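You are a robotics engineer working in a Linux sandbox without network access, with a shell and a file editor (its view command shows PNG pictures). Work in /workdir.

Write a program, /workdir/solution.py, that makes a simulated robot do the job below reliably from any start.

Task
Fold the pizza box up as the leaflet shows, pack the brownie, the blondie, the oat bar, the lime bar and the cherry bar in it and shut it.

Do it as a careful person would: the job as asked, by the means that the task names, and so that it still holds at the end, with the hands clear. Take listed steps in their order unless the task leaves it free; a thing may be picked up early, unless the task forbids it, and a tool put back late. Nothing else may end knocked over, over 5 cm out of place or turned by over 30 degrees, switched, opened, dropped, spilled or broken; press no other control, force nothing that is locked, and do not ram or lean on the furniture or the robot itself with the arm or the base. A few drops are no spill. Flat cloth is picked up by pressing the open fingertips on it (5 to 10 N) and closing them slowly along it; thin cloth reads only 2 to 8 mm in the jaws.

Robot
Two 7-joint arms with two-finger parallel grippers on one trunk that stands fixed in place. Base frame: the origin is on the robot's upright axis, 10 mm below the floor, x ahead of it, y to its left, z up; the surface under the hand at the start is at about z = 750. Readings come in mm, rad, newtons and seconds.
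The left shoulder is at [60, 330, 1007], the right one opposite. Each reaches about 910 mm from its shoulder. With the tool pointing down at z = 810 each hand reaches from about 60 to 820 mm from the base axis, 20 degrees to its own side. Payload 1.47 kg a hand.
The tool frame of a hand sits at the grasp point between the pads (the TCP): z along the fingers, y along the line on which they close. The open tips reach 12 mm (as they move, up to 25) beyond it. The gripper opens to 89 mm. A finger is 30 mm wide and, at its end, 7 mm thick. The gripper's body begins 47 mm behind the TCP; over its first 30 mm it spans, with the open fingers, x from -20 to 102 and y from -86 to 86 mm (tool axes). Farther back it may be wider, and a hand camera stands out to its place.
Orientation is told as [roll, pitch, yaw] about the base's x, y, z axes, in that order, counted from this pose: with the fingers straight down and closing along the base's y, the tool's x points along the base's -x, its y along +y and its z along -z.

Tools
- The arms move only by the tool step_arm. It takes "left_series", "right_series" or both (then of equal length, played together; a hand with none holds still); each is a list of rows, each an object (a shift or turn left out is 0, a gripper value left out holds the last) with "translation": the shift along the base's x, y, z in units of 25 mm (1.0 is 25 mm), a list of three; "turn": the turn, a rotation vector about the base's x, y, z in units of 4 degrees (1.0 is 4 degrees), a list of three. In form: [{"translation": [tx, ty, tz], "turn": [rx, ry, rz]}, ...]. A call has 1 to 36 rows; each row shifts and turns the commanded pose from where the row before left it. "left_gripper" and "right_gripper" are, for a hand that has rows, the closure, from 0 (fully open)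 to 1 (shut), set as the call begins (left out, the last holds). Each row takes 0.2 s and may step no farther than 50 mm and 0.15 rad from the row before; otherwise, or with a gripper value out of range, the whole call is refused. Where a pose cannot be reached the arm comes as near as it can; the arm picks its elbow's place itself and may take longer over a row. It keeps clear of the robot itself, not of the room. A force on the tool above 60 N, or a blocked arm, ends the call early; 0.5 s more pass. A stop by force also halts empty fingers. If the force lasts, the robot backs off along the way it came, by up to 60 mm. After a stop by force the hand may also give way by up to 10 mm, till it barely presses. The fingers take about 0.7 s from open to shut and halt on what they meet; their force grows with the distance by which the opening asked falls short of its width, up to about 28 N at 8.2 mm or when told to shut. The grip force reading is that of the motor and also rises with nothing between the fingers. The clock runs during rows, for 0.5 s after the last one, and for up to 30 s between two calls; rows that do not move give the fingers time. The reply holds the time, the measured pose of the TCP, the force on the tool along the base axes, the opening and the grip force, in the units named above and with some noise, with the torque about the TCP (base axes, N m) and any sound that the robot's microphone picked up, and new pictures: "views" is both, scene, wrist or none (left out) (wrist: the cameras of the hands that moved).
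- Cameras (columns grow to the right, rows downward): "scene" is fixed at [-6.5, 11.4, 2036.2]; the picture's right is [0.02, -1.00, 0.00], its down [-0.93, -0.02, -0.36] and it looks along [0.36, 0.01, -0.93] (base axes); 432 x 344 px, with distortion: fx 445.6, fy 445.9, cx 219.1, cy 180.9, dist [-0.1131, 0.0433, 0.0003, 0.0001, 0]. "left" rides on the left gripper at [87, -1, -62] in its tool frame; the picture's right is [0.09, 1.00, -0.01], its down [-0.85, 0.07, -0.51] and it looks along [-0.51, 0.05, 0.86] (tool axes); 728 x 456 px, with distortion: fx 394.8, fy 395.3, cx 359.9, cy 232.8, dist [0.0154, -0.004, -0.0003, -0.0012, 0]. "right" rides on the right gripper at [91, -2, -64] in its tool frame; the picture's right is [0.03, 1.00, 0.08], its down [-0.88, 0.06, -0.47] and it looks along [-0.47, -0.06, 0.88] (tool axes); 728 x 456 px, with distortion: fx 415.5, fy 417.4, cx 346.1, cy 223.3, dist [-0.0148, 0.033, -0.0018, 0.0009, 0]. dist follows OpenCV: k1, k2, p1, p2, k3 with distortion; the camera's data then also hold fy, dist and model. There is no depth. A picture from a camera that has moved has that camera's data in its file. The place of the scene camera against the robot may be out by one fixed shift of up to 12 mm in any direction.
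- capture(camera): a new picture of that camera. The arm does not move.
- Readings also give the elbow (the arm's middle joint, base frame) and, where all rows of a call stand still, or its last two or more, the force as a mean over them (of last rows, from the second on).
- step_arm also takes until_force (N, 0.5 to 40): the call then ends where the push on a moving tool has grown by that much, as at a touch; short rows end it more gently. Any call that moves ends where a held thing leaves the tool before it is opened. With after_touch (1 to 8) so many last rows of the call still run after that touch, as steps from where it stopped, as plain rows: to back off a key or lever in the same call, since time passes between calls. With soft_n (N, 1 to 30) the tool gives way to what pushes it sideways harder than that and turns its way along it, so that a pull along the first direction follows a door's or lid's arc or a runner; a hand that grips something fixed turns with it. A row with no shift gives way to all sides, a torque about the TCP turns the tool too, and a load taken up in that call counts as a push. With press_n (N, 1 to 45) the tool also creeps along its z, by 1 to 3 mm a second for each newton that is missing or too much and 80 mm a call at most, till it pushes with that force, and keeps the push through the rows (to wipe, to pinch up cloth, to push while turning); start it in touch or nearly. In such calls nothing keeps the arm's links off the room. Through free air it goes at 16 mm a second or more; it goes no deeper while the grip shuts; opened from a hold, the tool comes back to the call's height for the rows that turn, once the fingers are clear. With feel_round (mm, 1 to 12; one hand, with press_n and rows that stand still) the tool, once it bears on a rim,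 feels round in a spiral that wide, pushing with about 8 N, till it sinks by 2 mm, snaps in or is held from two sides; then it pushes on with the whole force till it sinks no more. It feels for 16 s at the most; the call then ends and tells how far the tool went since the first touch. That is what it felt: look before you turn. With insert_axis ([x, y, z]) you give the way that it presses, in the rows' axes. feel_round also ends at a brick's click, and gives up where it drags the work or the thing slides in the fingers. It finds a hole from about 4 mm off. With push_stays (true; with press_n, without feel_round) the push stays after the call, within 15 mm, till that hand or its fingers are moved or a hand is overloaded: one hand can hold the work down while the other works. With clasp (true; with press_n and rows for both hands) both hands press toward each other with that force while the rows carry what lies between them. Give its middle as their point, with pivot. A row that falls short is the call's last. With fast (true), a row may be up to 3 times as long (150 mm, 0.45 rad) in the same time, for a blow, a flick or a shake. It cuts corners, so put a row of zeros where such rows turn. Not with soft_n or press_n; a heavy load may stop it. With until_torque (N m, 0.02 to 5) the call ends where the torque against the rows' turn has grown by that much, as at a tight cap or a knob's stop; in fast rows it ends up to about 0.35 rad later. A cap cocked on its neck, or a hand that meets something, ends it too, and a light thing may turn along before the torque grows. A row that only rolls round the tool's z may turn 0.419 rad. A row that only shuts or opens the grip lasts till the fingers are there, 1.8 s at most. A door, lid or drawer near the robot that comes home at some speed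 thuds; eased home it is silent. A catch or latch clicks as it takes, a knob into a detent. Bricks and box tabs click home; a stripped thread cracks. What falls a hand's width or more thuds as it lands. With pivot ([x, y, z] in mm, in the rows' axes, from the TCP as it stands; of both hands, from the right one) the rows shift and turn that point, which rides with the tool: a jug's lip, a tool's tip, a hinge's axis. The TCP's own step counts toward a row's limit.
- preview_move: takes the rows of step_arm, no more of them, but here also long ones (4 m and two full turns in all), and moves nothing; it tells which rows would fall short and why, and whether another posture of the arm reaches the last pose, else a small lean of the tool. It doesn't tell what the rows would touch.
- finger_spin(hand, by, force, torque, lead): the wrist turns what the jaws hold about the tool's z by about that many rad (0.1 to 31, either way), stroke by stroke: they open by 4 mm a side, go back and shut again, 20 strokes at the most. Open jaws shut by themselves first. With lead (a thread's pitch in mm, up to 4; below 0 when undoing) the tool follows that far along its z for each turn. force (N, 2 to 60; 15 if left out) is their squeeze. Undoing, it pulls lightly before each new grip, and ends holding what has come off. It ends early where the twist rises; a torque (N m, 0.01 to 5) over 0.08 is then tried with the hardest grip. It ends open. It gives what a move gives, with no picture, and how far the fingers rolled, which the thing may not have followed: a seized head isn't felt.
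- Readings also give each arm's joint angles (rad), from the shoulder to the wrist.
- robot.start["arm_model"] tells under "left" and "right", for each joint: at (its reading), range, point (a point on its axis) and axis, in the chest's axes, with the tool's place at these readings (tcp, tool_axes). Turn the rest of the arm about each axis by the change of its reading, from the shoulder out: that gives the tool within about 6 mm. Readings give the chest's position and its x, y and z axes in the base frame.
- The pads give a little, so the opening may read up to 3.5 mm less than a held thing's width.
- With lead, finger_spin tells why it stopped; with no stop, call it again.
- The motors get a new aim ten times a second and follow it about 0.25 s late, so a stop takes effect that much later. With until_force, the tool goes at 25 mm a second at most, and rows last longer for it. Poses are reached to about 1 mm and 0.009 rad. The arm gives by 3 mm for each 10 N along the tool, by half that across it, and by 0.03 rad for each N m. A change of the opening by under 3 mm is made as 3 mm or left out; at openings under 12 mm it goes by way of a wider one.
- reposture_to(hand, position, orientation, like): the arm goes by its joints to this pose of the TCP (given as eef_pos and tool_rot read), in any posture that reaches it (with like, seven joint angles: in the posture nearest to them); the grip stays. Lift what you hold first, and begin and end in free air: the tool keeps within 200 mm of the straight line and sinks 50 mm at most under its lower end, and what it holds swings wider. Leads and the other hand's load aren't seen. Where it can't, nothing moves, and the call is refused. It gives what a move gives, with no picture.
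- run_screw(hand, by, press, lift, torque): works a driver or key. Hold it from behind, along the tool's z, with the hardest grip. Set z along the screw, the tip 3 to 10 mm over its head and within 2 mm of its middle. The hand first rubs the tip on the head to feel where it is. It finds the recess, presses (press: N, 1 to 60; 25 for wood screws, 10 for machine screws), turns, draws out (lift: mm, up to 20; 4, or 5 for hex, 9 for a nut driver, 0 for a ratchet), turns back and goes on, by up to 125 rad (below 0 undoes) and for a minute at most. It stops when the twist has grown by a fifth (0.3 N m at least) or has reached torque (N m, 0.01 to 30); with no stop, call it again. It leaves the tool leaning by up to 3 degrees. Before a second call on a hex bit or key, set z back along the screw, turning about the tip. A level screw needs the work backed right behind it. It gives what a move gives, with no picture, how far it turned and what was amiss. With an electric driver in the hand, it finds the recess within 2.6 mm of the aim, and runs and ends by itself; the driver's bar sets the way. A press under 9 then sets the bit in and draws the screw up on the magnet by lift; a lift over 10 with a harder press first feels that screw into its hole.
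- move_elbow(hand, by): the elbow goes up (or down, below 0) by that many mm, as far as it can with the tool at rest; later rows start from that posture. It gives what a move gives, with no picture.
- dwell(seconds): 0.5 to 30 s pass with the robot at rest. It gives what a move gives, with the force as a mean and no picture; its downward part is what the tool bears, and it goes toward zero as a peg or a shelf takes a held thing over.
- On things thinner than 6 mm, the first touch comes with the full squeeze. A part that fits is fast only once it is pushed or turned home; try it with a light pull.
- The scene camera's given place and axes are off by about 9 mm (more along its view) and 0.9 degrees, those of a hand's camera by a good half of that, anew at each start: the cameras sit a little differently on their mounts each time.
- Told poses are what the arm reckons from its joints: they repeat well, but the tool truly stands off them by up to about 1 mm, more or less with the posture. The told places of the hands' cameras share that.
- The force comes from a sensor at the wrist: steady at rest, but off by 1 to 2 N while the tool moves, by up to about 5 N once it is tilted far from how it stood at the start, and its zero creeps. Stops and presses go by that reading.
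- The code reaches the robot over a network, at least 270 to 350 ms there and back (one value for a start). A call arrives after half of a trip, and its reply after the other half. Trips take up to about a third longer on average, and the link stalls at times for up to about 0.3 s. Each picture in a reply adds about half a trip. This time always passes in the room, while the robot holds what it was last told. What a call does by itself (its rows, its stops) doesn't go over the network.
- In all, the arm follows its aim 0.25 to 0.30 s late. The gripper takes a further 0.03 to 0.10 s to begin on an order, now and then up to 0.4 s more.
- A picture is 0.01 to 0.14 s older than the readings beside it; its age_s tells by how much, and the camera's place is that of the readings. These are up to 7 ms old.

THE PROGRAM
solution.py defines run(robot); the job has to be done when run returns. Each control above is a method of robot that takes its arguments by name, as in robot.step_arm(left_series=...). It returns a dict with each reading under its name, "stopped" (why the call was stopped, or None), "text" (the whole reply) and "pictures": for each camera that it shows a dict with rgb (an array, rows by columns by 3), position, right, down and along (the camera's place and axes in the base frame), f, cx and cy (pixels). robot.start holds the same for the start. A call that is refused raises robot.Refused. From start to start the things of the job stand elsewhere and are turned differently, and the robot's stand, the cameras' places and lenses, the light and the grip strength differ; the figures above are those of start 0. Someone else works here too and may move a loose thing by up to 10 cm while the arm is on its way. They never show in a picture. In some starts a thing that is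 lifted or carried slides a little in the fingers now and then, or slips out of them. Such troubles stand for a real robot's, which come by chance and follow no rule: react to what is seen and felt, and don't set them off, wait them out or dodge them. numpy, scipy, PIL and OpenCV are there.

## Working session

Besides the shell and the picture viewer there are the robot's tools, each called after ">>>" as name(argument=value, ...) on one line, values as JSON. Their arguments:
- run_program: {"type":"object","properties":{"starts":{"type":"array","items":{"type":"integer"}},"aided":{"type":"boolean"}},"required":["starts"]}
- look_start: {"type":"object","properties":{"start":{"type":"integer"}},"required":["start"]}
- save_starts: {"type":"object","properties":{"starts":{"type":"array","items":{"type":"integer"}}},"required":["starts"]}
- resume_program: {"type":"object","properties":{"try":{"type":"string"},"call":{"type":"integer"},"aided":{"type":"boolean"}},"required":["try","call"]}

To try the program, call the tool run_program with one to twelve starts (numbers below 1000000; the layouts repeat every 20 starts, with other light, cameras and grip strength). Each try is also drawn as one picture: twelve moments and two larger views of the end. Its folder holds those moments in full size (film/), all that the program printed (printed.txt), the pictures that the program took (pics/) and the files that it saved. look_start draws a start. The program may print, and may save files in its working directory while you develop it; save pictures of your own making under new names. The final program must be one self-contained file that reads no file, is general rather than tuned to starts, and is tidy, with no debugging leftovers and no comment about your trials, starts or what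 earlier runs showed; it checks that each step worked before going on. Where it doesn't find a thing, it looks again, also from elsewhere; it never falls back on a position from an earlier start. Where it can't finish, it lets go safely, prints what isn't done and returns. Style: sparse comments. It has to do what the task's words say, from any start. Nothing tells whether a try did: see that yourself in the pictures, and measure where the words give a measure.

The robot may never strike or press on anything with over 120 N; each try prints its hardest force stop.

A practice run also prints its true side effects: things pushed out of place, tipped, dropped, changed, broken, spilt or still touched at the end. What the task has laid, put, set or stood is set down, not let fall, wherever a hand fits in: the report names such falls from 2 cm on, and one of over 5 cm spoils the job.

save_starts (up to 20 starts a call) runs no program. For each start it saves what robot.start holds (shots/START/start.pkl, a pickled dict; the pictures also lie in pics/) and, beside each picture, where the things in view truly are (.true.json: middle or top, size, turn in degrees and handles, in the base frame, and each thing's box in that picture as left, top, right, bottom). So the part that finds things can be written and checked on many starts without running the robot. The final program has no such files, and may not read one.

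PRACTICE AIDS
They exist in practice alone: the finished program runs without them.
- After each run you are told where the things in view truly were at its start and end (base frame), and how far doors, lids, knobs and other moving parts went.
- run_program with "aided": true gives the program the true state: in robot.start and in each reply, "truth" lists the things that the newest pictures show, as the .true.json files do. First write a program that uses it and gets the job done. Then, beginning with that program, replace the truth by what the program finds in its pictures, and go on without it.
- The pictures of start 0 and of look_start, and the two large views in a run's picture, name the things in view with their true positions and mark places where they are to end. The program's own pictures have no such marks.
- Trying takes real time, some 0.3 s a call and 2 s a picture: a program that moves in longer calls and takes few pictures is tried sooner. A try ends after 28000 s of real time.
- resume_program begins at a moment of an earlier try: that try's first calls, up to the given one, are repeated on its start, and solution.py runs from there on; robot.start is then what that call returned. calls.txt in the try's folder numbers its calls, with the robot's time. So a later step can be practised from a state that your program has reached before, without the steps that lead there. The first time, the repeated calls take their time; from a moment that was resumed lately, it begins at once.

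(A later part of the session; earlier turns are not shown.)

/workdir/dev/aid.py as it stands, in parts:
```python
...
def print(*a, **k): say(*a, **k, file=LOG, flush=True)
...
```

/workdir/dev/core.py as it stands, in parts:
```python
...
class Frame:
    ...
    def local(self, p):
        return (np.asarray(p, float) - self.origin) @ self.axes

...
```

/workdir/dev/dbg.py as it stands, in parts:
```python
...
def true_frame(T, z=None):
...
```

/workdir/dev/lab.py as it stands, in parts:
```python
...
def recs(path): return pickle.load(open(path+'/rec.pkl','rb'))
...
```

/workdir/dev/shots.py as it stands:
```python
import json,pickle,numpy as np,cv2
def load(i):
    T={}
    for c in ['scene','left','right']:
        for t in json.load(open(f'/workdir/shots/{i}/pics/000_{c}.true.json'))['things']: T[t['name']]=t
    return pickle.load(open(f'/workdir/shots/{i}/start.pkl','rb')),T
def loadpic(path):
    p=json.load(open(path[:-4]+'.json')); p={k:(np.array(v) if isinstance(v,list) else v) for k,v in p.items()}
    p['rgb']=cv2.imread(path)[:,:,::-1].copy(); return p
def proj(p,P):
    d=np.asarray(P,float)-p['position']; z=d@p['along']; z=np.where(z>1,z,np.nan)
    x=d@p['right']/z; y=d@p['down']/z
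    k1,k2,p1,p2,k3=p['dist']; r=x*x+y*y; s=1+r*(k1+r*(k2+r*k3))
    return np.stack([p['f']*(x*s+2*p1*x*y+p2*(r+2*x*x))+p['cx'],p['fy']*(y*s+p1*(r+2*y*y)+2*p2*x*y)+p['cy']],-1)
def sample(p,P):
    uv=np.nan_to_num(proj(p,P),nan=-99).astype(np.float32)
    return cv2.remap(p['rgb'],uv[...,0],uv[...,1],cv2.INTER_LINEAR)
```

>>> run_program(starts=[5,12,17,18,21,4], aided=true)

```text
start 5: the program ran to its end; ended at 449 s after 220 calls; force stops 0; side effects: none; picture: runs/101_start5/film.png
truly, at the start (base frame, mm): pizza box middle [408.0, -58.0, 739.0], turned 2.0 degrees; brownie middle [610.0, 66.0, 762.0], turned 61.0 degrees; pizza box inside top [408.0, -56.0, 741.0], turned 2.0 degrees; blondie middle [625.0, 136.0, 761.0], turned -109.0 degrees; oat bar middle [617.0, -12.0, 762.0], turned 44.0 degrees; lime bar middle [610.0, -92.0, 761.0], turned -44.0 degrees; cherry bar middle [609.0, -167.0, 761.0], turned 113.0 degrees; pizza box right front ear middle [522.0, -172.0, 739.0], turned to -0.0 degrees (shut 90.0, open 0.0); pizza box inner wall middle [413.0, -228.0, 739.0], turned to 0.0 degrees (shut 90.0, open 0.0); pizza box lid middle [402.0, 169.0, 739.0], turned to 0.0 degrees (shut 90.0, open 0.0); pizza box wall top middle [412.0, -201.0, 739.0], turned to -0.0 degrees (shut 90.0, open 0.0); pizza box right lid wing middle [503.0, 174.0, 739.0], turned to 0.0 degrees (shut 90.0, open 0.0); pizza box front wall middle [411.0, -173.0, 739.0], turned to -0.0 degrees (shut 90.0, open 0.0); pizza box back wall middle [405.0, 58.0, 739.0], turned to -0.0 degrees (shut 90.0, open 0.0); pizza box lid flap middle [399.0, 274.0, 739.0], turned to 0.0 degrees (shut 90.0, open 0.0); pizza box right back ear middle [515.0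, 61.0, 739.0], turned to 0.0 degrees (shut 90.0, open 0.0)
truly, at the end (base frame, mm): pizza box middle [389.0, -62.0, 739.0], turned 0.0 degrees; brownie middle [610.0, 66.0, 762.0], turned 61.0 degrees; pizza box inside top [389.0, -60.0, 741.0], turned 0.0 degrees; blondie middle [625.0, 136.0, 761.0], turned -109.0 degrees; oat bar middle [617.0, -12.0, 762.0], turned 44.0 degrees; lime bar middle [610.0, -92.0, 761.0], turned -44.0 degrees; cherry bar middle [609.0, -167.0, 761.0], turned 113.0 degrees; pizza box wall top middle [390.0, -151.0, 787.0], turned to 93.3 degrees (shut 90.0, open 0.0); pizza box front wall middle [390.0, -154.0, 763.0], turned to 89.4 degrees (shut 90.0, open 0.0); pizza box inner wall middle [390.0, -147.0, 763.0], turned to 85.8 degrees (shut 90.0, open 0.0); pizza box left front ear middle [333.0, -151.0, 762.0], turned to 89.6 degrees (shut 90.0, open 0.0); pizza box right back ear middle [448.0, 24.0, 762.0], turned to 96.0 degrees (shut 90.0, open 0.0); pizza box left back ear middle [330.0, 22.0, 762.0], turned to 97.9 degrees (shut 90.0, open 0.0); pizza box back wall middle [389.0, 54.0, 739.0], turned to 0.1 degrees (shut 90.0, open 0.0); pizza box lid middle [388.0, 164.0, 739.0], turned to -0.1 degrees (shut 90.0, open 0.0); pizza box left side middle [304.0, -62.0, 763.0], turned to 91.6 degrees (shut 90.0, open 0.0)
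truly, parts that move: pizza box right front ear turns from 90 (shut) to 0 (open) degrees: -0 at the start, -78.9 to 169.8 on the way, 89.6 at the end; pizza box inner wall turns from 90 (shut) to 0 (open) degrees: 0 at the start, 0 to 108.6 on the way, 85.8 at the end; pizza box lid turns from 90 (shut) to 0 (open) degrees: 0 at the start, -0.6 to 0.1 on the way, -0.1 at the end; pizza box wall top turns from 90 (shut) to 0 (open) degrees: -0 at the start, -0 to 97.6 on the way, 93.3 at the end; pizza box right lid wing turns from 90 (shut) to 0 (open) degrees: 0 at the start, 0 to 0 on the way, 0 at the end; pizza box front wall turns from 90 (shut) to 0 (open) degrees: -0 at the start, -0.1 to 91.3 on the way, 89.4 at the end; pizza box back wall turns from 90 (shut) to 0 (open) degrees: -0 at the start, -0.2 to 0.6 on the way, 0.1 at the end; pizza box lid flap turns from 90 (shut) to 0 (open) degrees: 0 at the start, 0 to 0 on the way, 0 at the end
DONE

start 12: the program ran to its end; ended at 447 s after 218 calls; force stops 0; side effects: none; picture: runs/101_start12/film.png
truly, at the start (base frame, mm): pizza box middle [392.0, -59.0, 735.0], turned 177.0 degrees; brownie middle [580.0, 125.0, 757.0], turned 120.0 degrees; pizza box inside top [391.0, -60.0, 737.0], turned 177.0 degrees; blondie middle [631.0, -26.0, 757.0], turned -138.0 degrees; oat bar middle [608.0, 39.0, 756.0], turned -92.0 degrees; lime bar middle [553.0, 210.0, 757.0], turned 129.0 degrees; cherry bar middle [652.0, -105.0, 757.0], turned -38.0 degrees; pizza box inner wall middle [401.0, 111.0, 735.0], turned to 0.0 degrees (shut 90.0, open 0.0); pizza box wall top middle [399.0, 84.0, 735.0], turned to -0.0 degrees (shut 90.0, open 0.0); pizza box front wall middle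 [398.0, 57.0, 735.0], turned to -0.0 degrees (shut 90.0, open 0.0); pizza box back wall middle [385.0, -174.0, 735.0], turned to -0.0 degrees (shut 90.0, open 0.0); pizza box left back ear middle [495.0, -180.0, 735.0], turned to 0.0 degrees (shut 90.0, open 0.0); pizza box left front ear middle [508.0, 53.0, 735.0], turned to -0.0 degrees (shut 90.0, open 0.0); pizza box left side middle [502.0, -65.0, 735.0], turned to 0.0 degrees (shut 90.0, open 0.0); pizza box right front ear middle [288.0, 65.0, 735.0], turned to -0.0 degrees (shut 90.0, open 0.0); pizza box lid middle [379.0, -285.0, 735.0], turned to 0.0 degrees (shut 90.0, open 0.0)
truly, at the end (base frame, mm): pizza box middle [380.0, 44.0, 735.0], turned -179.0 degrees; brownie middle [580.0, 125.0, 757.0], turned 120.0 degrees; pizza box inside top [380.0, 43.0, 737.0], turned -179.0 degrees; blondie middle [631.0, -26.0, 757.0], turned -138.0 degrees; oat bar middle [608.0, 39.0, 756.0], turned -92.0 degrees; lime bar middle [553.0, 210.0, 757.0], turned 129.0 degrees; cherry bar middle [652.0, -105.0, 757.0], turned -38.0 degrees; pizza box wall top middle [378.0, 133.0, 783.0], turned to 92.5 degrees (shut 90.0, open 0.0); pizza box front wall middle [378.0, 136.0, 759.0], turned to 89.4 degrees (shut 90.0, open 0.0); pizza box inner wall middle [378.0, 129.0, 759.0], turned to 86.6 degrees (shut 90.0, open 0.0); pizza box right front ear middle [322.0, 132.0, 758.0], turned to 89.6 degrees (shut 90.0, open 0.0); pizza box left front ear middle [435.0, 134.0, 758.0], turned to 89.6 degrees (shut 90.0, open 0.0); pizza box left back ear middle [441.0, -40.0, 758.0], turned to 96.7 degrees (shut 90.0, open 0.0); pizza box right back ear middle [323.0, -42.0, 758.0], turned to 96.8 degrees (shut 90.0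, open 0.0); pizza box back wall middle [382.0, -71.0, 735.0], turned to -0.0 degrees (shut 90.0, open 0.0); pizza box lid middle [384.0, -182.0, 735.0], turned to 0.0 degrees (shut 90.0, open 0.0)
truly, parts that move: pizza box inner wall turns from 90 (shut) to 0 (open) degrees: 0 at the start, 0 to 109 on the way, 86.6 at the end; pizza box wall top turns from 90 (shut) to 0 (open) degrees: -0 at the start, -1.5 to 97.4 on the way, 92.5 at the end; pizza box front wall turns from 90 (shut) to 0 (open) degrees: -0 at the start, -0 to 91.3 on the way, 89.4 at the end; pizza box back wall turns from 90 (shut) to 0 (open) degrees: -0 at the start, -0.2 to 0.2 on the way, -0 at the end; pizza box left back ear turns from 90 (shut) to 0 (open) degrees: 0 at the start, -78.9 to 172 on the way, 96.7 at the end; pizza box left front ear turns from 90 (shut) to 0 (open) degrees: -0 at the start, -78.9 to 170.1 on the way, 89.6 at the end; pizza box left side turns from 90 (shut) to 0 (open) degrees: 0 at the start, 0 to 161.8 on the way, 91.5 at the end; pizza box right front ear turns from 90 (shut) to 0 (open) degrees: -0 at the start, -78.9 to 172 on the way, 89.6 at the end
DONE

start 17: the program ran to its end; ended at 480 s after 219 calls; force stops 0; side effects: none; picture: runs/101_start17/film.png
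truly, at the start (base frame, mm): pizza box middle [600.0, -281.0, 736.0], turned 10.0 degrees; brownie middle [778.0, -100.0, 758.0], turned -178.0 degrees; pizza box inside top [600.0, -279.0, 737.0], turned 10.0 degrees; blondie middle [714.0, 157.0, 756.0], turned -58.0 degrees; oat bar middle [723.0, 75.0, 757.0], turned 106.0 degrees; lime bar middle [685.0, 239.0, 756.0], turned -97.0 degrees; cherry bar middle [732.0, 1.0, 756.0], turned -165.0 degrees; pizza box lid flap middle [542.0, 46.0, 736.0], turned to 0.0 degrees (shut 90.0, open 0.0); pizza box left lid wing middle [461.0, -73.0, 736.0], turned to 0.0 degrees (shut 90.0, open 0.0); pizza box left back ear middle [471.0, -187.0, 736.0], turned to 0.0 degrees (shut 90.0, open 0.0); pizza box lid middle [560.0, -58.0, 736.0], turned to 0.0 degrees (shut 90.0, open 0.0); pizza box left side middle [491.0, -300.0, 736.0], turned to 0.0 degrees (shut 90.0, open 0.0); pizza box back wall middle [580.0, -167.0, 736.0], turned to -0.0 degrees (shut 90.0, open 0.0); pizza box right lid wing middle [659.0, -37.0, 736.0], turned to 0.0 degrees (shut 90.0, open 0.0); marble slab middle [730.0, 69.0, 740.0], turned -74.0 degrees; pizza box left front ear middle [512.0, -416.0, 736.0], turned to -0.0 degrees (shut 90.0, open 0.0)
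truly, at the end (base frame, mm): pizza box middle [484.0, -74.0, 736.0], turned 1.0 degrees; brownie middle [778.0, -100.0, 758.0], turned -178.0 degrees; pizza box inside top [484.0, -72.0, 738.0], turned 1.0 degrees; blondie middle [714.0, 157.0, 756.0], turned -58.0 degrees; oat bar middle [723.0, 75.0, 757.0], turned 106.0 degrees; lime bar middle [685.0, 239.0, 756.0], turned -97.0 degrees; cherry bar middle [732.0, 1.0, 756.0], turned -165.0 degrees; pizza box wall top middle [485.0, -162.0, 785.0], turned to 81.1 degrees (shut 90.0, open 0.0); pizza box inner wall middle [485.0, -158.0, 761.0], turned to 97.9 degrees (shut 90.0, open 0.0); pizza box front wall middle [486.0, -165.0, 760.0], turned to 89.5 degrees (shut 90.0, open 0.0); pizza box right front ear middle [542.0, -161.0, 759.0], turned to 89.6 degrees (shut 90.0, open 0.0); pizza box left front ear middle [429.0, -163.0, 759.0], turned to 89.6 degrees (shut 90.0, open 0.0); pizza box right back ear middle [541.0, 13.0, 759.0], turned to 96.4 degrees (shut 90.0, open 0.0); pizza box left back ear middle [423.0, 9.0, 759.0], turned to 98.5 degrees (shut 90.0, open 0.0); pizza box back wall middle [481.0, 42.0, 736.0], turned to -0.0 degrees (shut 90.0, open 0.0); pizza box lid middle [479.0, 153.0, 736.0], turned to 0.0 degrees (shut 90.0, open 0.0)
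truly, parts that move: pizza box lid flap turns from 90 (shut) to 0 (open) degrees: 0 at the start, 0 to 0.1 on the way, 0.1 at the end; pizza box left lid wing turns from 90 (shut) to 0 (open) degrees: 0 at the start, 0 to 0 on the way, 0 at the end; pizza box left back ear turns from 90 (shut) to 0 (open) degrees: 0 at the start, -78.9 to 172 on the way, 98.5 at the end; pizza box lid turns from 90 (shut) to 0 (open) degrees: 0 at the start, 0 to 0.2 on the way, 0 at the end; pizza box left side turns from 90 (shut) to 0 (open) degrees: 0 at the start, -0.6 to 161.3 on the way, 91.5 at the end; pizza box back wall turns from 90 (shut) to 0 (open) degrees: -0 at the start, -0.2 to 0.1 on the way, -0 at the end; pizza box right lid wing turns from 90 (shut) to 0 (open) degrees: 0 at the start, 0 to 0 on the way, 0 at the end; pizza box left front ear turns from 90 (shut) to 0 (open) degrees: -0 at the start, -78.9 to 172 on the way, 89.6 at the end
DONE

start 18: the program ran to its end; ended at 457 s after 216 calls; force stops 0; side effects: none; picture: runs/101_start18/film.png
truly, at the start (base frame, mm): pizza box middle [444.0, 9.0, 741.0], turned 3.0 degrees; brownie middle [672.0, -146.0, 763.0], turned -33.0 degrees; pizza box inside top [443.0, 11.0, 743.0], turned 3.0 degrees; blondie middle [670.0, -40.0, 763.0], turned 66.0 degrees; oat bar middle [669.0, 34.0, 763.0], turned -86.0 degrees; lime bar middle [677.0, 117.0, 763.0], turned 170.0 degrees; cherry bar middle [684.0, -231.0, 763.0], turned -169.0 degrees; drip dish middle [413.0, -613.0, 748.0], turned -88.0 degrees; pizza box back wall middle [438.0, 125.0, 741.0], turned to -0.0 degrees (shut 90.0, open 0.0); juicer base middle [459.0, -752.0, 797.0], turned -112.0 degrees; pulp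 strainer middle [371.0, -444.0, 752.0], turned -60.0 degrees; pizza box right back ear middle [549.0, 129.0, 741.0], turned to 0.0 degrees (shut 90.0, open 0.0); pizza box lid middle [433.0, 235.0, 741.0], turned to 0.0 degrees (shut 90.0, open 0.0); pizza box left back ear middle [328.0, 119.0, 741.0], turned to 0.0 degrees (shut 90.0, open 0.0); pizza box right side middle [554.0, 14.0, 741.0], turned to 0.0 degrees (shut 90.0, open 0.0); pizza box right lid wing middle [534.0, 243.0, 741.0], turned to 0.0 degrees (shut 90.0, open 0.0)
truly, at the end (base frame, mm): pizza box middle [441.0, -34.0, 742.0], turned 6.0 degrees; brownie middle [672.0, -146.0, 763.0], turned -33.0 degrees; pizza box inside top [441.0, -32.0, 743.0], turned 6.0 degrees; blondie middle [670.0, -40.0, 763.0], turned 66.0 degrees; oat bar middle [669.0, 34.0, 763.0], turned -86.0 degrees; lime bar middle [677.0, 117.0, 763.0], turned 170.0 degrees; cherry bar middle [684.0, -231.0, 763.0], turned -169.0 degrees; pizza box wall top middle [450.0, -122.0, 789.0], turned to 93.5 degrees (shut 90.0, open 0.0); pizza box front wall middle [450.0, -125.0, 766.0], turned to 89.4 degrees (shut 90.0, open 0.0); pizza box inner wall middle [449.0, -118.0, 765.0], turned to 85.6 degrees (shut 90.0, open 0.0); pizza box left front ear middle [393.0, -127.0, 765.0], turned to 89.6 degrees (shut 90.0, open 0.0); pizza box right front ear middle [506.0, -116.0, 765.0], turned to 89.6 degrees (shut 90.0, open 0.0); pizza box left back ear middle [374.0, 45.0, 765.0], turned to 97.2 degrees (shut 90.0, open 0.0); pizza box right back ear middle [491.0, 57.0, 765.0], turned to 96.5 degrees (shut 90.0, open 0.0); pizza box back wall middle [429.0, 81.0, 742.0], turned to -0.0 degrees (shut 90.0, open 0.0);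 pizza box lid middle [419.0, 191.0, 741.0], turned to 0.0 degrees (shut 90.0, open 0.0)
truly, parts that move: pizza box back wall turns from 90 (shut) to 0 (open) degrees: -0 at the start, -0.2 to 0.1 on the way, -0 at the end; pizza box right back ear turns from 90 (shut) to 0 (open) degrees: 0 at the start, -78.9 to 171.9 on the way, 96.5 at the end; pizza box lid turns from 90 (shut) to 0 (open) degrees: 0 at the start, 0 to 0.1 on the way, 0 at the end; pizza box left back ear turns from 90 (shut) to 0 (open) degrees: 0 at the start, -78.9 to 170.5 on the way, 97.2 at the end; pizza box right side turns from 90 (shut) to 0 (open) degrees: 0 at the start, 0 to 161.7 on the way, 91.6 at the end; pizza box right lid wing turns from 90 (shut) to 0 (open) degrees: 0 at the start, 0 to 0 on the way, 0 at the end; pizza box left lid wing turns from 90 (shut) to 0 (open) degrees: 0 at the start, 0 to 0 on the way, 0 at the end; pizza box left front ear turns from 90 (shut) to 0 (open) degrees: -0 at the start, -78.9 to 171.4 on the way, 89.6 at the end
DONE

start 21: the program ran to its end; ended at 484 s after 238 calls; force stops 0; side effects: none; picture: runs/101_start21/film.png
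truly, at the start (base frame, mm): pizza box middle [460.0, -171.0, 744.0], turned 29.0 degrees; brownie middle [628.0, -67.0, 766.0], turned 58.0 degrees; pizza box inside top [459.0, -169.0, 745.0], turned 29.0 degrees; blondie middle [602.0, 72.0, 765.0], turned 26.0 degrees; oat bar middle [655.0, -141.0, 765.0], turned 152.0 degrees; lime bar middle [612.0, 2.0, 766.0], turned 169.0 degrees; cherry bar middle [575.0, 146.0, 766.0], turned 109.0 degrees; pizza box right lid wing middle [438.0, 79.0, 744.0], turned to 0.0 degrees (shut 90.0, open 0.0); pizza box lid flap middle [300.0, 121.0, 744.0], turned to 0.0 degrees (shut 90.0, open 0.0); pizza box lid middle [351.0, 28.0, 744.0], turned to 0.0 degrees (shut 90.0, open 0.0); pizza box left side middle [362.0, -224.0, 744.0], turned to 0.0 degrees (shut 90.0, open 0.0); pizza box back wall middle [404.0, -69.0, 744.0], turned to -0.0 degrees (shut 90.0, open 0.0); pizza box right back ear middle [501.0, -17.0, 744.0], turned to 0.0 degrees (shut 90.0, open 0.0); pizza box front wall middle [515.0, -272.0, 744.0], turned to -0.0 degrees (shut 90.0, open 0.0); pizza box left back ear middle [307.0, -123.0, 744.0], turned to 0.0 degrees (shut 90.0, open 0.0); pizza box left front ear middle [419.0, -327.0, 744.0], turned to -0.0 degrees (shut 90.0, open 0.0)
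truly, at the end (base frame, mm): pizza box middle [369.0, -118.0, 744.0], turned 2.0 degrees; brownie middle [628.0, -67.0, 766.0], turned 58.0 degrees; pizza box inside top [369.0, -117.0, 745.0], turned 2.0 degrees; blondie middle [602.0, 72.0, 765.0], turned 26.0 degrees; oat bar middle [655.0, -141.0, 765.0], turned 152.0 degrees; lime bar middle [612.0, 2.0, 766.0], turned 169.0 degrees; cherry bar middle [575.0, 146.0, 766.0], turned 109.0 degrees; pizza box wall top middle [373.0, -207.0, 792.0], turned to 93.6 degrees (shut 90.0, open 0.0); pizza box front wall middle [373.0, -210.0, 768.0], turned to 89.4 degrees (shut 90.0, open 0.0); pizza box inner wall middle [372.0, -203.0, 768.0], turned to 85.5 degrees (shut 90.0, open 0.0); pizza box right front ear middle [429.0, -204.0, 767.0], turned to 89.6 degrees (shut 90.0, open 0.0); pizza box left front ear middle [316.0, -209.0, 767.0], turned to 89.6 degrees (shut 90.0, open 0.0); pizza box right back ear middle [424.0, -31.0, 767.0], turned to 96.3 degrees (shut 90.0, open 0.0); pizza box left back ear middle [306.0, -36.0, 767.0], turned to 98.2 degrees (shut 90.0, open 0.0); pizza box back wall middle [364.0, -3.0, 744.0], turned to 0.2 degrees (shut 90.0, open 0.0); pizza box lid middle [360.0, 108.0, 744.0], turned to -0.2 degrees (shut 90.0, open 0.0)
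truly, parts that move: pizza box right lid wing turns from 90 (shut) to 0 (open) degrees: 0 at the start, 0 to 0 on the way, 0 at the end; pizza box lid flap turns from 90 (shut) to 0 (open) degrees: 0 at the start, 0 to 0 on the way, 0 at the end; pizza box lid turns from 90 (shut) to 0 (open) degrees: 0 at the start, -0.5 to 0.1 on the way, -0.2 at the end; pizza box left side turns from 90 (shut) to 0 (open) degrees: 0 at the start, 0 to 161 on the way, 91.6 at the end; pizza box back wall turns from 90 (shut) to 0 (open) degrees: -0 at the start, -0.2 to 0.5 on the way, 0.2 at the end; pizza box right back ear turns from 90 (shut) to 0 (open) degrees: 0 at the start, -78.9 to 172 on the way, 96.3 at the end; pizza box front wall turns from 90 (shut) to 0 (open) degrees: -0 at the start, -0.1 to 91.3 on the way, 89.4 at the end; pizza box left back ear turns from 90 (shut) to 0 (open) degrees: 0 at the start, -78.9 to 172 on the way, 98.2 at the end
DONE

start 4: the program ran to its end; ended at 498 s after 240 calls; force stops 0; side effects: none; picture: runs/101_start4/film.png
truly, at the start (base frame, mm): pizza box middle [467.0, -139.0, 741.0], turned 6.0 degrees; brownie middle [702.0, 136.0, 762.0], turned -11.0 degrees; pizza box inside top [467.0, -137.0, 742.0], turned 6.0 degrees; blondie middle [706.0, -161.0, 762.0], turned -38.0 degrees; oat bar middle [693.0, -96.0, 762.0], turned 16.0 degrees; lime bar middle [695.0, -16.0, 762.0], turned 156.0 degrees; cherry bar middle [703.0, 58.0, 762.0], turned 120.0 degrees; pizza box lid flap middle [432.0, 192.0, 741.0], turned to 0.0 degrees (shut 90.0, open 0.0); pizza box lid middle [443.0, 86.0, 741.0], turned to 0.0 degrees (shut 90.0, open 0.0); pizza box left front ear middle [370.0,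 -267.0, 741.0], turned to -0.0 degrees (shut 90.0, open 0.0); pizza box right lid wing middle [543.0, 100.0, 741.0], turned to 0.0 degrees (shut 90.0, open 0.0); pizza box left lid wing middle [343.0, 79.0, 741.0], turned to 0.0 degrees (shut 90.0, open 0.0); pizza box front wall middle [480.0, -254.0, 741.0], turned to -0.0 degrees (shut 90.0, open 0.0); pizza box left side middle [357.0, -150.0, 741.0], turned to 0.0 degrees (shut 90.0, open 0.0); pizza box wall top middle [482.0, -281.0, 741.0], turned to -0.0 degrees (shut 90.0, open 0.0); pizza box inner wall middle [485.0, -308.0, 741.0], turned to 0.0 degrees (shut 90.0, open 0.0)
truly, at the end (base frame, mm): pizza box middle [420.0, -54.0, 741.0], turned 3.0 degrees; brownie middle [702.0, 136.0, 762.0], turned -11.0 degrees; pizza box inside top [420.0, -52.0, 742.0], turned 3.0 degrees; blondie middle [706.0, -161.0, 762.0], turned -38.0 degrees; oat bar middle [693.0, -96.0, 762.0], turned 16.0 degrees; lime bar middle [695.0, -16.0, 762.0], turned 156.0 degrees; cherry bar middle [703.0, 58.0, 762.0], turned 120.0 degrees; pizza box wall top middle [424.0, -142.0, 789.0], turned to 93.6 degrees (shut 90.0, open 0.0); pizza box front wall middle [424.0, -145.0, 765.0], turned to 89.4 degrees (shut 90.0, open 0.0); pizza box inner wall middle [424.0, -138.0, 765.0], turned to 85.5 degrees (shut 90.0, open 0.0); pizza box left front ear middle [368.0, -144.0, 764.0], turned to 89.6 degrees (shut 90.0, open 0.0); pizza box right front ear middle [481.0, -139.0, 764.0], turned to 89.6 degrees (shut 90.0, open 0.0); pizza box left back ear middle [357.0, 28.0, 764.0], turned to 97.3 degrees (shut 90.0, open 0.0); pizza box right back ear middle [475.0, 34.0, 764.0], turned to 96.1 degrees (shut 90.0, open 0.0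); pizza box back wall middle [415.0, 62.0, 741.0], turned to -0.0 degrees (shut 90.0, open 0.0); pizza box lid middle [410.0, 173.0, 741.0], turned to 0.0 degrees (shut 90.0, open 0.0)
truly, parts that move: pizza box lid flap turns from 90 (shut) to 0 (open) degrees: 0 at the start, 0 to 0.1 on the way, 0.1 at the end; pizza box lid turns from 90 (shut) to 0 (open) degrees: 0 at the start, -0.1 to 0.1 on the way, 0 at the end; pizza box left front ear turns from 90 (shut) to 0 (open) degrees: -0 at the start, -78.9 to 172 on the way, 89.6 at the end; pizza box right lid wing turns from 90 (shut) to 0 (open) degrees: 0 at the start, 0 to 0.6 on the way, 0.6 at the end; pizza box left lid wing turns from 90 (shut) to 0 (open) degrees: 0 at the start, 0 to 0 on the way, 0 at the end; pizza box front wall turns from 90 (shut) to 0 (open) degrees: -0 at the start, -0.1 to 91.2 on the way, 89.4 at the end; pizza box left side turns from 90 (shut) to 0 (open) degrees: 0 at the start, 0 to 161.1 on the way, 91.6 at the end; pizza box wall top turns from 90 (shut) to 0 (open) degrees: -0 at the start, -0 to 97.3 on the way, 93.6 at the end
DONE
```

```bash
cd /workdir && for s in 17 5 21; do echo "== $s"; sed -n '/^crease_front/,$p' runs/101_start$s/log.txt | cut -c1-200 | sed 's/  */ /g' | grep -v '^ \(edge\|loaded\)' | head -60; done; for s in 21 4; do sed -n '1,/^fold_ears/p' runs/101_start$s/log.txt | cut -c1-200 | sed 's/  */ /g' | grep -v '^ \(edge\|loaded\)'; done
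```

```text
== 17
crease_front 
 L12 t=354 ok 0.83 moved 2.3 err [-1. -0.2] 0.2 Ls=92 Rs=92
 pry [ 0.2 -188.8 39. ] F[ -1 -12 10] [-0.6 51.1 3.8] F[ 0 11 43] wt=11 iw=43 
 released [ 0.9 -213.2 7.7] F[0 0 0] [-0.6 50.8 4. ] F[ 0 1 44] wt=-2 iw=15 
 raised [ 0.6 -89.7 83.6] F[1 0 3] [-0.5 50.8 4. ] F[-1 1 45] fw=79 wt=11 iw=40 
 L13 t=395 ok 0.64 moved 1.9 err [-0.6 1.2] 0.2 fw=42 wt=1 iw=21 f:43
lock_front 
 L14 t=401 ok 0.67 moved 1.1 err [-1.4 0.7] 0.0 f:43
 raised [ -51.3 -107.6 41.7] F[ 0 -12 -1] [-52.9 54. 4. ] F[-1 1 45] Lfe=111 Rfe=111 fw=91 
 raised [ -51.5 -106.9 41.7] F[-1 -5 -2] [-52.9 54.7 3.9] F[-1 1 44] Lfe=109 Rfe=109 
 over [ -50.8 -102.2 65.4] F[ 0 -3 1] [-52.9 54.8 3.9] F[-1 1 44] Lfe=99 Rfe=96 wt=4 
 over [-50.6 -90.4 55.5] F[ 2 -3 9] [-52.9 54.8 4. ] F[-1 1 44] Lfe=112 Rfe=111 wt=48 iw=37 
 over [-51.2 -46.8 53.8] F[ 0 -2 4] [-52.9 54.9 4. ] F[-1 1 44] Lfe=110 Rfe=110 wt=56 iw=36 
 over [-51.2 -47.6 44.4] F[-5 1 19] [-52.9 54.9 4.1] F[ 0 1 44] Lfe=108 Rfe=108 wt=69 iw=42 
 low [-51.2 -43.1 3.6] F[0 1 2] [-52.8 54.9 4. ] F[-1 1 44] Lfe=90 Rfe=90 fw=88 wt=89 iw=60 
 home [-52.5 -59. 5. ] F[ 1 11 0] [-52.9 54.7 4.1] F[-1 0 44] wt=77 iw=91 
 home [-52. -60.8 4.9] F[-1 15 2] [-52.9 54.7 4.1] F[ 0 0 44] wt=74 iw=96 
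 home [-52.3 -67.4 4.5] F[ 0 13 2] [-52.9 54.7 4.1] F[ 0 -1 44] fw=90 wt=69 iw=109 
 home [-52.1 -68.6 4.2] F[-1 21 1] [-52.9 54.7 4.1] F[ 0 -2 43] wt=71 
 home [-52.2 -68.7 4.2] F[-1 29 1] [-52.9 54.7 4.1] F[ 1 -4 42] 
 home [-52.3 -69.4 2.7] F[ 2 11 31] [-53. 53.7 4.2] F[ 1 -5 42] wt=77 iw=103 
 latched [-52.3 -69. 2.5] F[ 2 10 31] [ 54.7 -97.6 55. ] F[-1 -1 32] wt=80 iw=100 
 latched [-52.3 -69.1 2.5] F[ 2 10 30] [ 54.7 -97.6 54.8] F[-1 -1 32] 
 L15 t=478 ok 0.68 moved 3.9 err [-1.5 1. ] -0.1 iw=98 f:90
== 5
crease_front 
 L12 t=326 ok 0.73 moved 6.9 err [-0.6 0. ] 0.0 Ls=92 Rs=92
 pry [ -0. -190.2 37.4] F[ 0 -12 9] [-1.6 53.7 3.8] F[ 2 13 47] wt=15 iw=35 
 released [ 2.3 -207.9 6.6] F[0 1 0] [-1. 52.1 3.8] F[ 1 -5 46] wt=1 iw=12 
 raised [ 0.3 -89.5 82.4] F[ 1 -1 3] [-0.8 56. 3.9] F[ 0 1 48] fw=82 wt=12 iw=30 
 L13 t=364 ok 0.54 moved 6.1 err [-0.1 -0.8] 0.1 fw=43 wt=4 iw=16 f:41
lock_front 
 L14 t=371 ok 0.52 moved 1.3 err [-0.9 -1.5] 0.0 f:45
 raised [ -49.6 -105. 42.1] F[ 0 -6 -1] [-51.7 52. 4. ] F[-1 0 47] Rfe=98 fw=91 
 raised [ -49.6 -106.9 42.1] F[-1 -4 1] [-51.7 50.3 4. ] F[-1 0 47] 
 over [ -50.3 -102.6 64.1] F[ 0 -2 0] [-51.6 50.4 4. ] F[-1 1 47] Rfe=96 wt=6 
 over [-50. -90.3 54.8] F[ 2 -2 8] [-51.6 51.3 3.8] F[-1 2 47] Lfe=111 Rfe=110 wt=56 iw=28 
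 over [-51.1 -47.7 53.6] F[ 0 -2 4] [-51.5 51.3 3.8] F[-1 2 48] Lfe=101 Rfe=101 wt=61 
 over [-50.8 -48.7 41.6] F[-5 0 15] [-51.5 51.3 3.9] F[-1 2 47] wt=81 iw=37 
 low [-50.4 -41.1 3.3] F[0 3 3] [-51.3 51.1 3.9] F[ 0 1 47] Lfe=92 Rfe=92 wt=98 iw=50 
 home [-51.1 -54.3 3.2] F[-1 8 0] [-51.7 50.3 4.3] F[ 1 -10 41] Lfe=90 Rfe=90 fw=89 wt=86 iw=78 
 home [-51.1 -59. 3.1] F[-1 9 0] [-51.7 50.3 4.3] F[ 1 -10 41] wt=77 iw=92 
 home [-51. -64. 3.2] F[0 8 0] [-51.7 50.3 4.3] F[ 0 -10 41] wt=70 iw=105 
 home [-50.9 -67.9 3. ] F[ 1 10 0] [-51.7 50.3 4.3] F[ 0 -10 41] iw=109 
 home [-51. -68.3 3. ] F[ 0 17 0] [-51.7 50.3 4.3] F[ 0 -12 41] 
 home [-51. -68.4 2.5] F[ 2 9 31] [-51.6 50. 4.3] F[ 0 -12 40] wt=76 iw=104 
 latched [-51. -68.5 2.5] F[ 1 4 32] [ 54.5 -95.5 52.5] F[ 0 -3 29] wt=95 iw=86 ['heard: click, click']
 latched [-51. -68.5 2.5] F[ 1 4 32] [ 54.6 -95.5 52.3] F[ 0 -3 35] 
 L15 t=448 ok 0.57 moved 3.5 err [-0.4 -0.8] 0.0 wt=93 f:91
== 21
crease_front 
 L15 t=368 ok 0.87 moved 8.2 err [-0.2 0.8] -0.2 Ls=92 Rs=92
 pry [ -1.8 -187.9 35. ] F[ 0 -6 2] [-2.2 50. 4.3] F[ 1 10 44] fw=11 wt=29 iw=14 
 released [ 2.9 -206.9 7.3] F[0 0 0] [-1.1 50.5 4.6] F[ 1 -5 42] fw=1 wt=12 iw=3 
 raised [ -0.3 -89.8 81.9] F[ 0 -1 1] [-1.1 53.6 4.2] F[ 0 -1 44] fw=88 wt=20 iw=7 
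 L16 t=405 ok 0.60 moved 5.6 err [-0.1 -0.4] -0.1 fw=46 wt=12 iw=3 f:44
lock_front 
 L17 t=412 ok 0.70 moved 0.8 err [-0. -0.6] -0.1 f:45
 raised [ -50.6 -105.1 41.4] F[ 0 -8 0] [-50.7 54.6 4.2] F[-1 2 48] Rfe=98 fw=91 
 raised [ -50.5 -107. 41.4] F[-1 -3 0] [-50.7 52.8 4.2] F[-1 3 48] 
 over [ -50.6 -102.3 64. ] F[ 0 -3 0] [-50.6 52.8 4.2] F[-1 2 47] Rfe=95 wt=15 
 over [-50.7 -90. 53.8] F[ 2 -2 8] [-50.6 53. 4.2] F[-1 3 48] Lfe=110 Rfe=110 wt=71 iw=9 
 over [-52.2 -46.5 51.9] F[ 0 -1 2] [-50.6 52.8 4.2] F[-1 3 48] Lfe=102 Rfe=101 wt=79 
 over [-49.9 -49.1 38.2] F[-1 3 9] [-50.5 52.7 4.3] F[ 0 2 48] Lfe=92 Rfe=92 fw=88 wt=97 iw=28 
 low [-50.6 -42.7 3. ] F[0 1 4] [-50.4 52.3 4.3] F[ 0 1 47] Lfe=90 Rfe=90 iw=50 
 home [-50.7 -57.2 3.2] F[ 0 8 -1] [-50.7 52.8 4.3] F[ 0 -6 44] wt=81 iw=86 
 home [-50.8 -60.6 2.8] F[2 8 2] [-50.7 52.8 4.3] F[ 0 -6 44] wt=74 iw=97 
 home [-51.2 -64.3 2.9] F[1 7 1] [-50.7 52.8 4.3] F[ 0 -6 44] wt=70 iw=105 
 home [-51.8 -67.9 2.6] F[1 9 0] [-50.7 52.8 4.4] F[ 0 -6 46] wt=76 
 home [-51.5 -68.3 2.8] F[ 1 14 0] [-50.7 52.8 4.4] F[ 0 -9 44] iw=104 
 home [-51.5 -68.5 2.3] F[ 0 13 32] [-50.7 52.7 4.5] F[ 1 -10 44] wt=80 iw=100 ['heard: click, click']
 latched [-51.6 -68.5 2.3] F[ 1 2 34] [ 55.5 -93.2 52.4] F[ 0 0 31] wt=95 iw=86 
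 latched [-51.6 -68.5 2.3] F[ 1 2 33] [ 55.5 -92.9 52.3] F[-1 0 35] 
 L18 t=482 ok 0.65 moved 1.8 err [ 0.1 -0.1] -0.1 f:91
survey 
 err [-0.5 0.6 0.9] ('left', 'right', 'scene') slab [612.6 8. 754.9] [ 73.3 408.3 0. ] 0.83 goal [ 372. -116. 742.9] 2.0 leaflet 728.576446699572 5.0
crease_sides 
 L4 t=58 ok 0.85 moved 2.3 err [0.5 2.3] 0.2 
 L5 t=78 ok 0.83 moved 1.9 err [-0.4 1.7] 0.6 
 L6 t=85 ok 0.97 moved 2.3 err [ 0.3 -0. ] -0.0 ns:1 fs:1
 pry [-134.4 2.8 37.5] F[-22 -1 21] [136. 1.5 28.4] F[25 -1 11] Ls=56 Rs=36 
 released [-155.3 -0.8 7.4] F[0 0 0] [153.7 0.1 7.3] F[0 0 0] Ls=31 Rs=15 
 L7 t=111 ok 0.95 moved 149.2 err [-0.3 0.5] -0.0 ns:30 fs:16
 L8 t=119 ok 0.95 moved 1.2 err [ 0.5 -0.2] -0.1 ns:31 fs:15
fold_sides 
 L9 t=129 ok 0.84 moved 2.2 err [ 0.5 -2.3] -0.1 
 L10 t=147 ok 0.85 moved 2.9 err [0.5 1.7] 0.0 
 L11 t=156 ok 0.96 moved 2.0 err [0.6 0.3] 0.0 ns:31 fs:15
 flat [-65.7 -0.4 10.8] F[-5 1 24] [52.6 0.4 4.2] F[ 2 -1 38] Ls=161 Lfe=-79 Lbe=-79 
 flat [-54.7 2.6 4.2] F[-4 0 46] [67.4 -0.4 11.4] F[ 6 -1 29] Ls=94 Rs=162 Lfe=-44 Rfe=-79 Lbe=-44 Rbe=-79 
 L12 t=223 ok 0.74 moved 2.6 err [0.5 0.1] -0.1 Rs=94 Rfe=-44 Rbe=-44 ns:96 fs:94
fold_ears 
survey 
 err [-0.3 0.4 0.9] ('left', 'right', 'scene') slab [698.1 -8.3 751.9] [ 71.3 431. 0. ] 0.83 goal [420. -44. 739.9] 2.0 leaflet 778.0910494448394 -1.0
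crease_sides 
 L4 t=60 ok 0.85 moved 2.3 err [-0.3 -0.8] 0.3 
 L5 t=77 ok 0.85 moved 1.1 err [ 0.2 -1.2] 0.1 
 L6 t=85 ok 0.87 moved 2.0 err [ 0.5 -0.7] -0.6 ns:-1 fs:-2
 pry [-134.3 0.8 33.8] F[-20 0 14] [137.7 0.9 32.6] F[25 0 16] Ls=48 Rs=43 
 released [-154.1 0.2 6.2] F[0 0 0] [155.6 0.4 7.6] F[0 0 2] Ls=23 Rs=10 
 L7 t=113 ok 0.78 moved 35.5 err [ 1.1 -0.6] -0.4 Rs=16 ns:21 fs:15
 L8 t=118 ok 0.88 moved 0.5 err [ 1.3 -0.3] -0.4 ns:21 fs:16
fold_sides 
 L9 t=127 ok 0.85 moved 3.9 err [-0. -1.3] 0.1 
 L10 t=141 ok 0.86 moved 1.9 err [ 0.3 -1.4] 0.2 
 L11 t=151 ok 0.92 moved 4.0 err [ 1.3 -0.7] -0.5 ns:22 fs:15
 flat [-64.7 0.6 12.2] F[-3 2 21] [49.7 1. 4.3] F[-2 2 40] Ls=161 Lfe=-79 Lbe=-79 
 flat [-52.2 -2.3 4.1] F[ 2 -1 42] [67.1 -1.3 11. ] F[ 5 -2 31] Ls=94 Rs=162 Lfe=-44 Rfe=-79 Lbe=-44 Rbe=-79 
 L12 t=217 ok 0.72 moved 1.1 err [ 0.6 -0.1] -0.7 Rs=94 Rfe=-44 Rbe=-44 ns:91 fs:93
fold_ears 
```

```bash
cd /workdir && cat > /tmp/e.py <<'E'
exec(open('/workdir/dev/lab.py').read())
for s in (21,4,5,12,17,18):
    R=recs(f'/workdir/runs/101_start{s}')
    L=[r for r in R if r['stage']=='crease_sides' and r.get('free')]
    A,B=true_frame(L[0]['T']),true_frame(L[1]['T'])
    print(s,A.local(B.origin),round(B.yaw-A.yaw,1))
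E
python3 /tmp/e.py; grep -h -A4 "^  edge" runs/101_start{21,5,12,17,18}/log.txt | grep -v "\-20[0-9]\.\|18[0-9]\.\|19[0-9]\.\|21[0-9]\.\|raised\|^--" | cut -c1-200 | sed 's/  */ /g'; sed -n 36,52p runs/101_start21/calls.txt | cut -c1-150
```

```text
21 [85.  19.8  0. ] 16.7
4 [20.1 -3.8  0. ] 3.5
5 [0.6 0.4 0. ] -0.3
12 [1.6 0.8 0. ] 0.0
17 [0.2 0.6 0. ] -0.3
18 [0.7 0.9 0. ] 0.0
 edge [-149.9 -0.6 -0.4] F[-5 0 0] [149. 0.7 0.5] F[5 1 5] 
 loaded [-148.5 0.8 0.1] F[-37 0 1] [149.9 0.5 0.3] F[37 1 5] 
 pry [-134.4 2.8 37.5] F[-22 -1 21] [136. 1.5 28.4] F[25 -1 11] Ls=56 Rs=36 
 released [-155.3 -0.8 7.4] F[0 0 0] [153.7 0.1 7.3] F[0 0 0] Ls=31 Rs=15 
 L7 t=111 ok 0.95 moved 149.2 err [-0.3 0.5] -0.0 ns:30 fs:16
 edge [-149. -1.2 0.5] F[-5 -1 3] [149.3 0.5 -0.1] F[5 0 2] 
 loaded [-148.1 -0.6 0.5] F[-40 -1 3] [149.6 0.4 -0.2] F[38 2 3] 
 pry [-136. -0.9 33.4] F[-24 -2 15] [136.9 1.3 32.9] F[24 1 14] Ls=44 Rs=44 
 released [-153.6 -0.1 6.4] F[0 0 0] [154.8 -0.1 7.6] F[0 0 0] Ls=16 Rs=16 
 L7 t=108 ok 0.94 moved 2.6 err [ 0.1 -0.1] -0.1 ns:16 fs:15
 edge [-149.5 -0.2 0.4] F[-6 0 4] [149. 0.4 0.1] F[ 7 -1 1] 
 loaded [-149.3 -0.1 0.4] F[-41 -2 6] [148.7 0.5 0. ] F[40 0 4] 
 pry [-137.1 -0.2 32.6] F[-25 -1 16] [136.9 0.4 33. ] F[26 0 16] Ls=43 Rs=43 
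 released [-153.5 0.3 7.1] F[0 0 0] [154. -0.2 7.4] F[0 0 0] Ls=16 Rs=16 
 L7 t=112 ok 0.93 moved 2.8 err [ 1.9 -0.9] -0.0 ns:14 fs:16
 edge [-149.9 -0.7 -0.6] F[-5 0 0] [148.9 0.6 -0. ] F[6 0 3] 
 loaded [-149.6 -0.8 -0.9] F[-41 -1 2] [148.6 0.6 0.1] F[40 -1 2] 
 pry [-135.1 -0. 33.7] F[-23 -1 15] [137.2 1.3 32.2] F[25 0 16] Ls=47 Rs=43 
 released [-153.8 -0.1 6.9] F[0 0 0] [154.5 0.2 7.4] F[0 0 0] Ls=18 Rs=16 
 L7 t=123 ok 0.95 moved 2.1 err [-0. 1.] 0.3 ns:18 fs:15
 edge [-149.1 -0.3 0.5] F[-6 0 3] [149.4 1. 0.1] F[6 2 4] 
 loaded [-148.8 -0.1 0.5] F[-42 -3 7] [149.3 0.9 0.1] F[39 1 3] 
 pry [-136.4 0.2 33.3] F[-24 0 15] [137.2 0.1 32.4] F[26 -1 16] Ls=44 Rs=43 
 released [-154.5 0.6 7. ] F[0 0 0] [155. -0.3 6.6] F[1 0 0] Ls=16 Rs=16 
 L7 t=113 ok 0.87 moved 1.0 err [-0.4 0.1] -0.0 ns:16 fs:13
36 78.6 s capture
37 79.1 s capture
38 82.7 s step_arm
39 84.6 s step_arm
40 84.9 s capture
41 85.4 s capture
42 85.8 s capture
43 90.0 s step_arm
44 92.3 s step_arm
45 94.5 s step_arm
46 94.8 s capture
47 97.5 s step_arm
48 97.9 s capture
49 101.9 s step_arm
50 102.2 s capture
51 107.5 s step_arm
52 107.8 s capture
```

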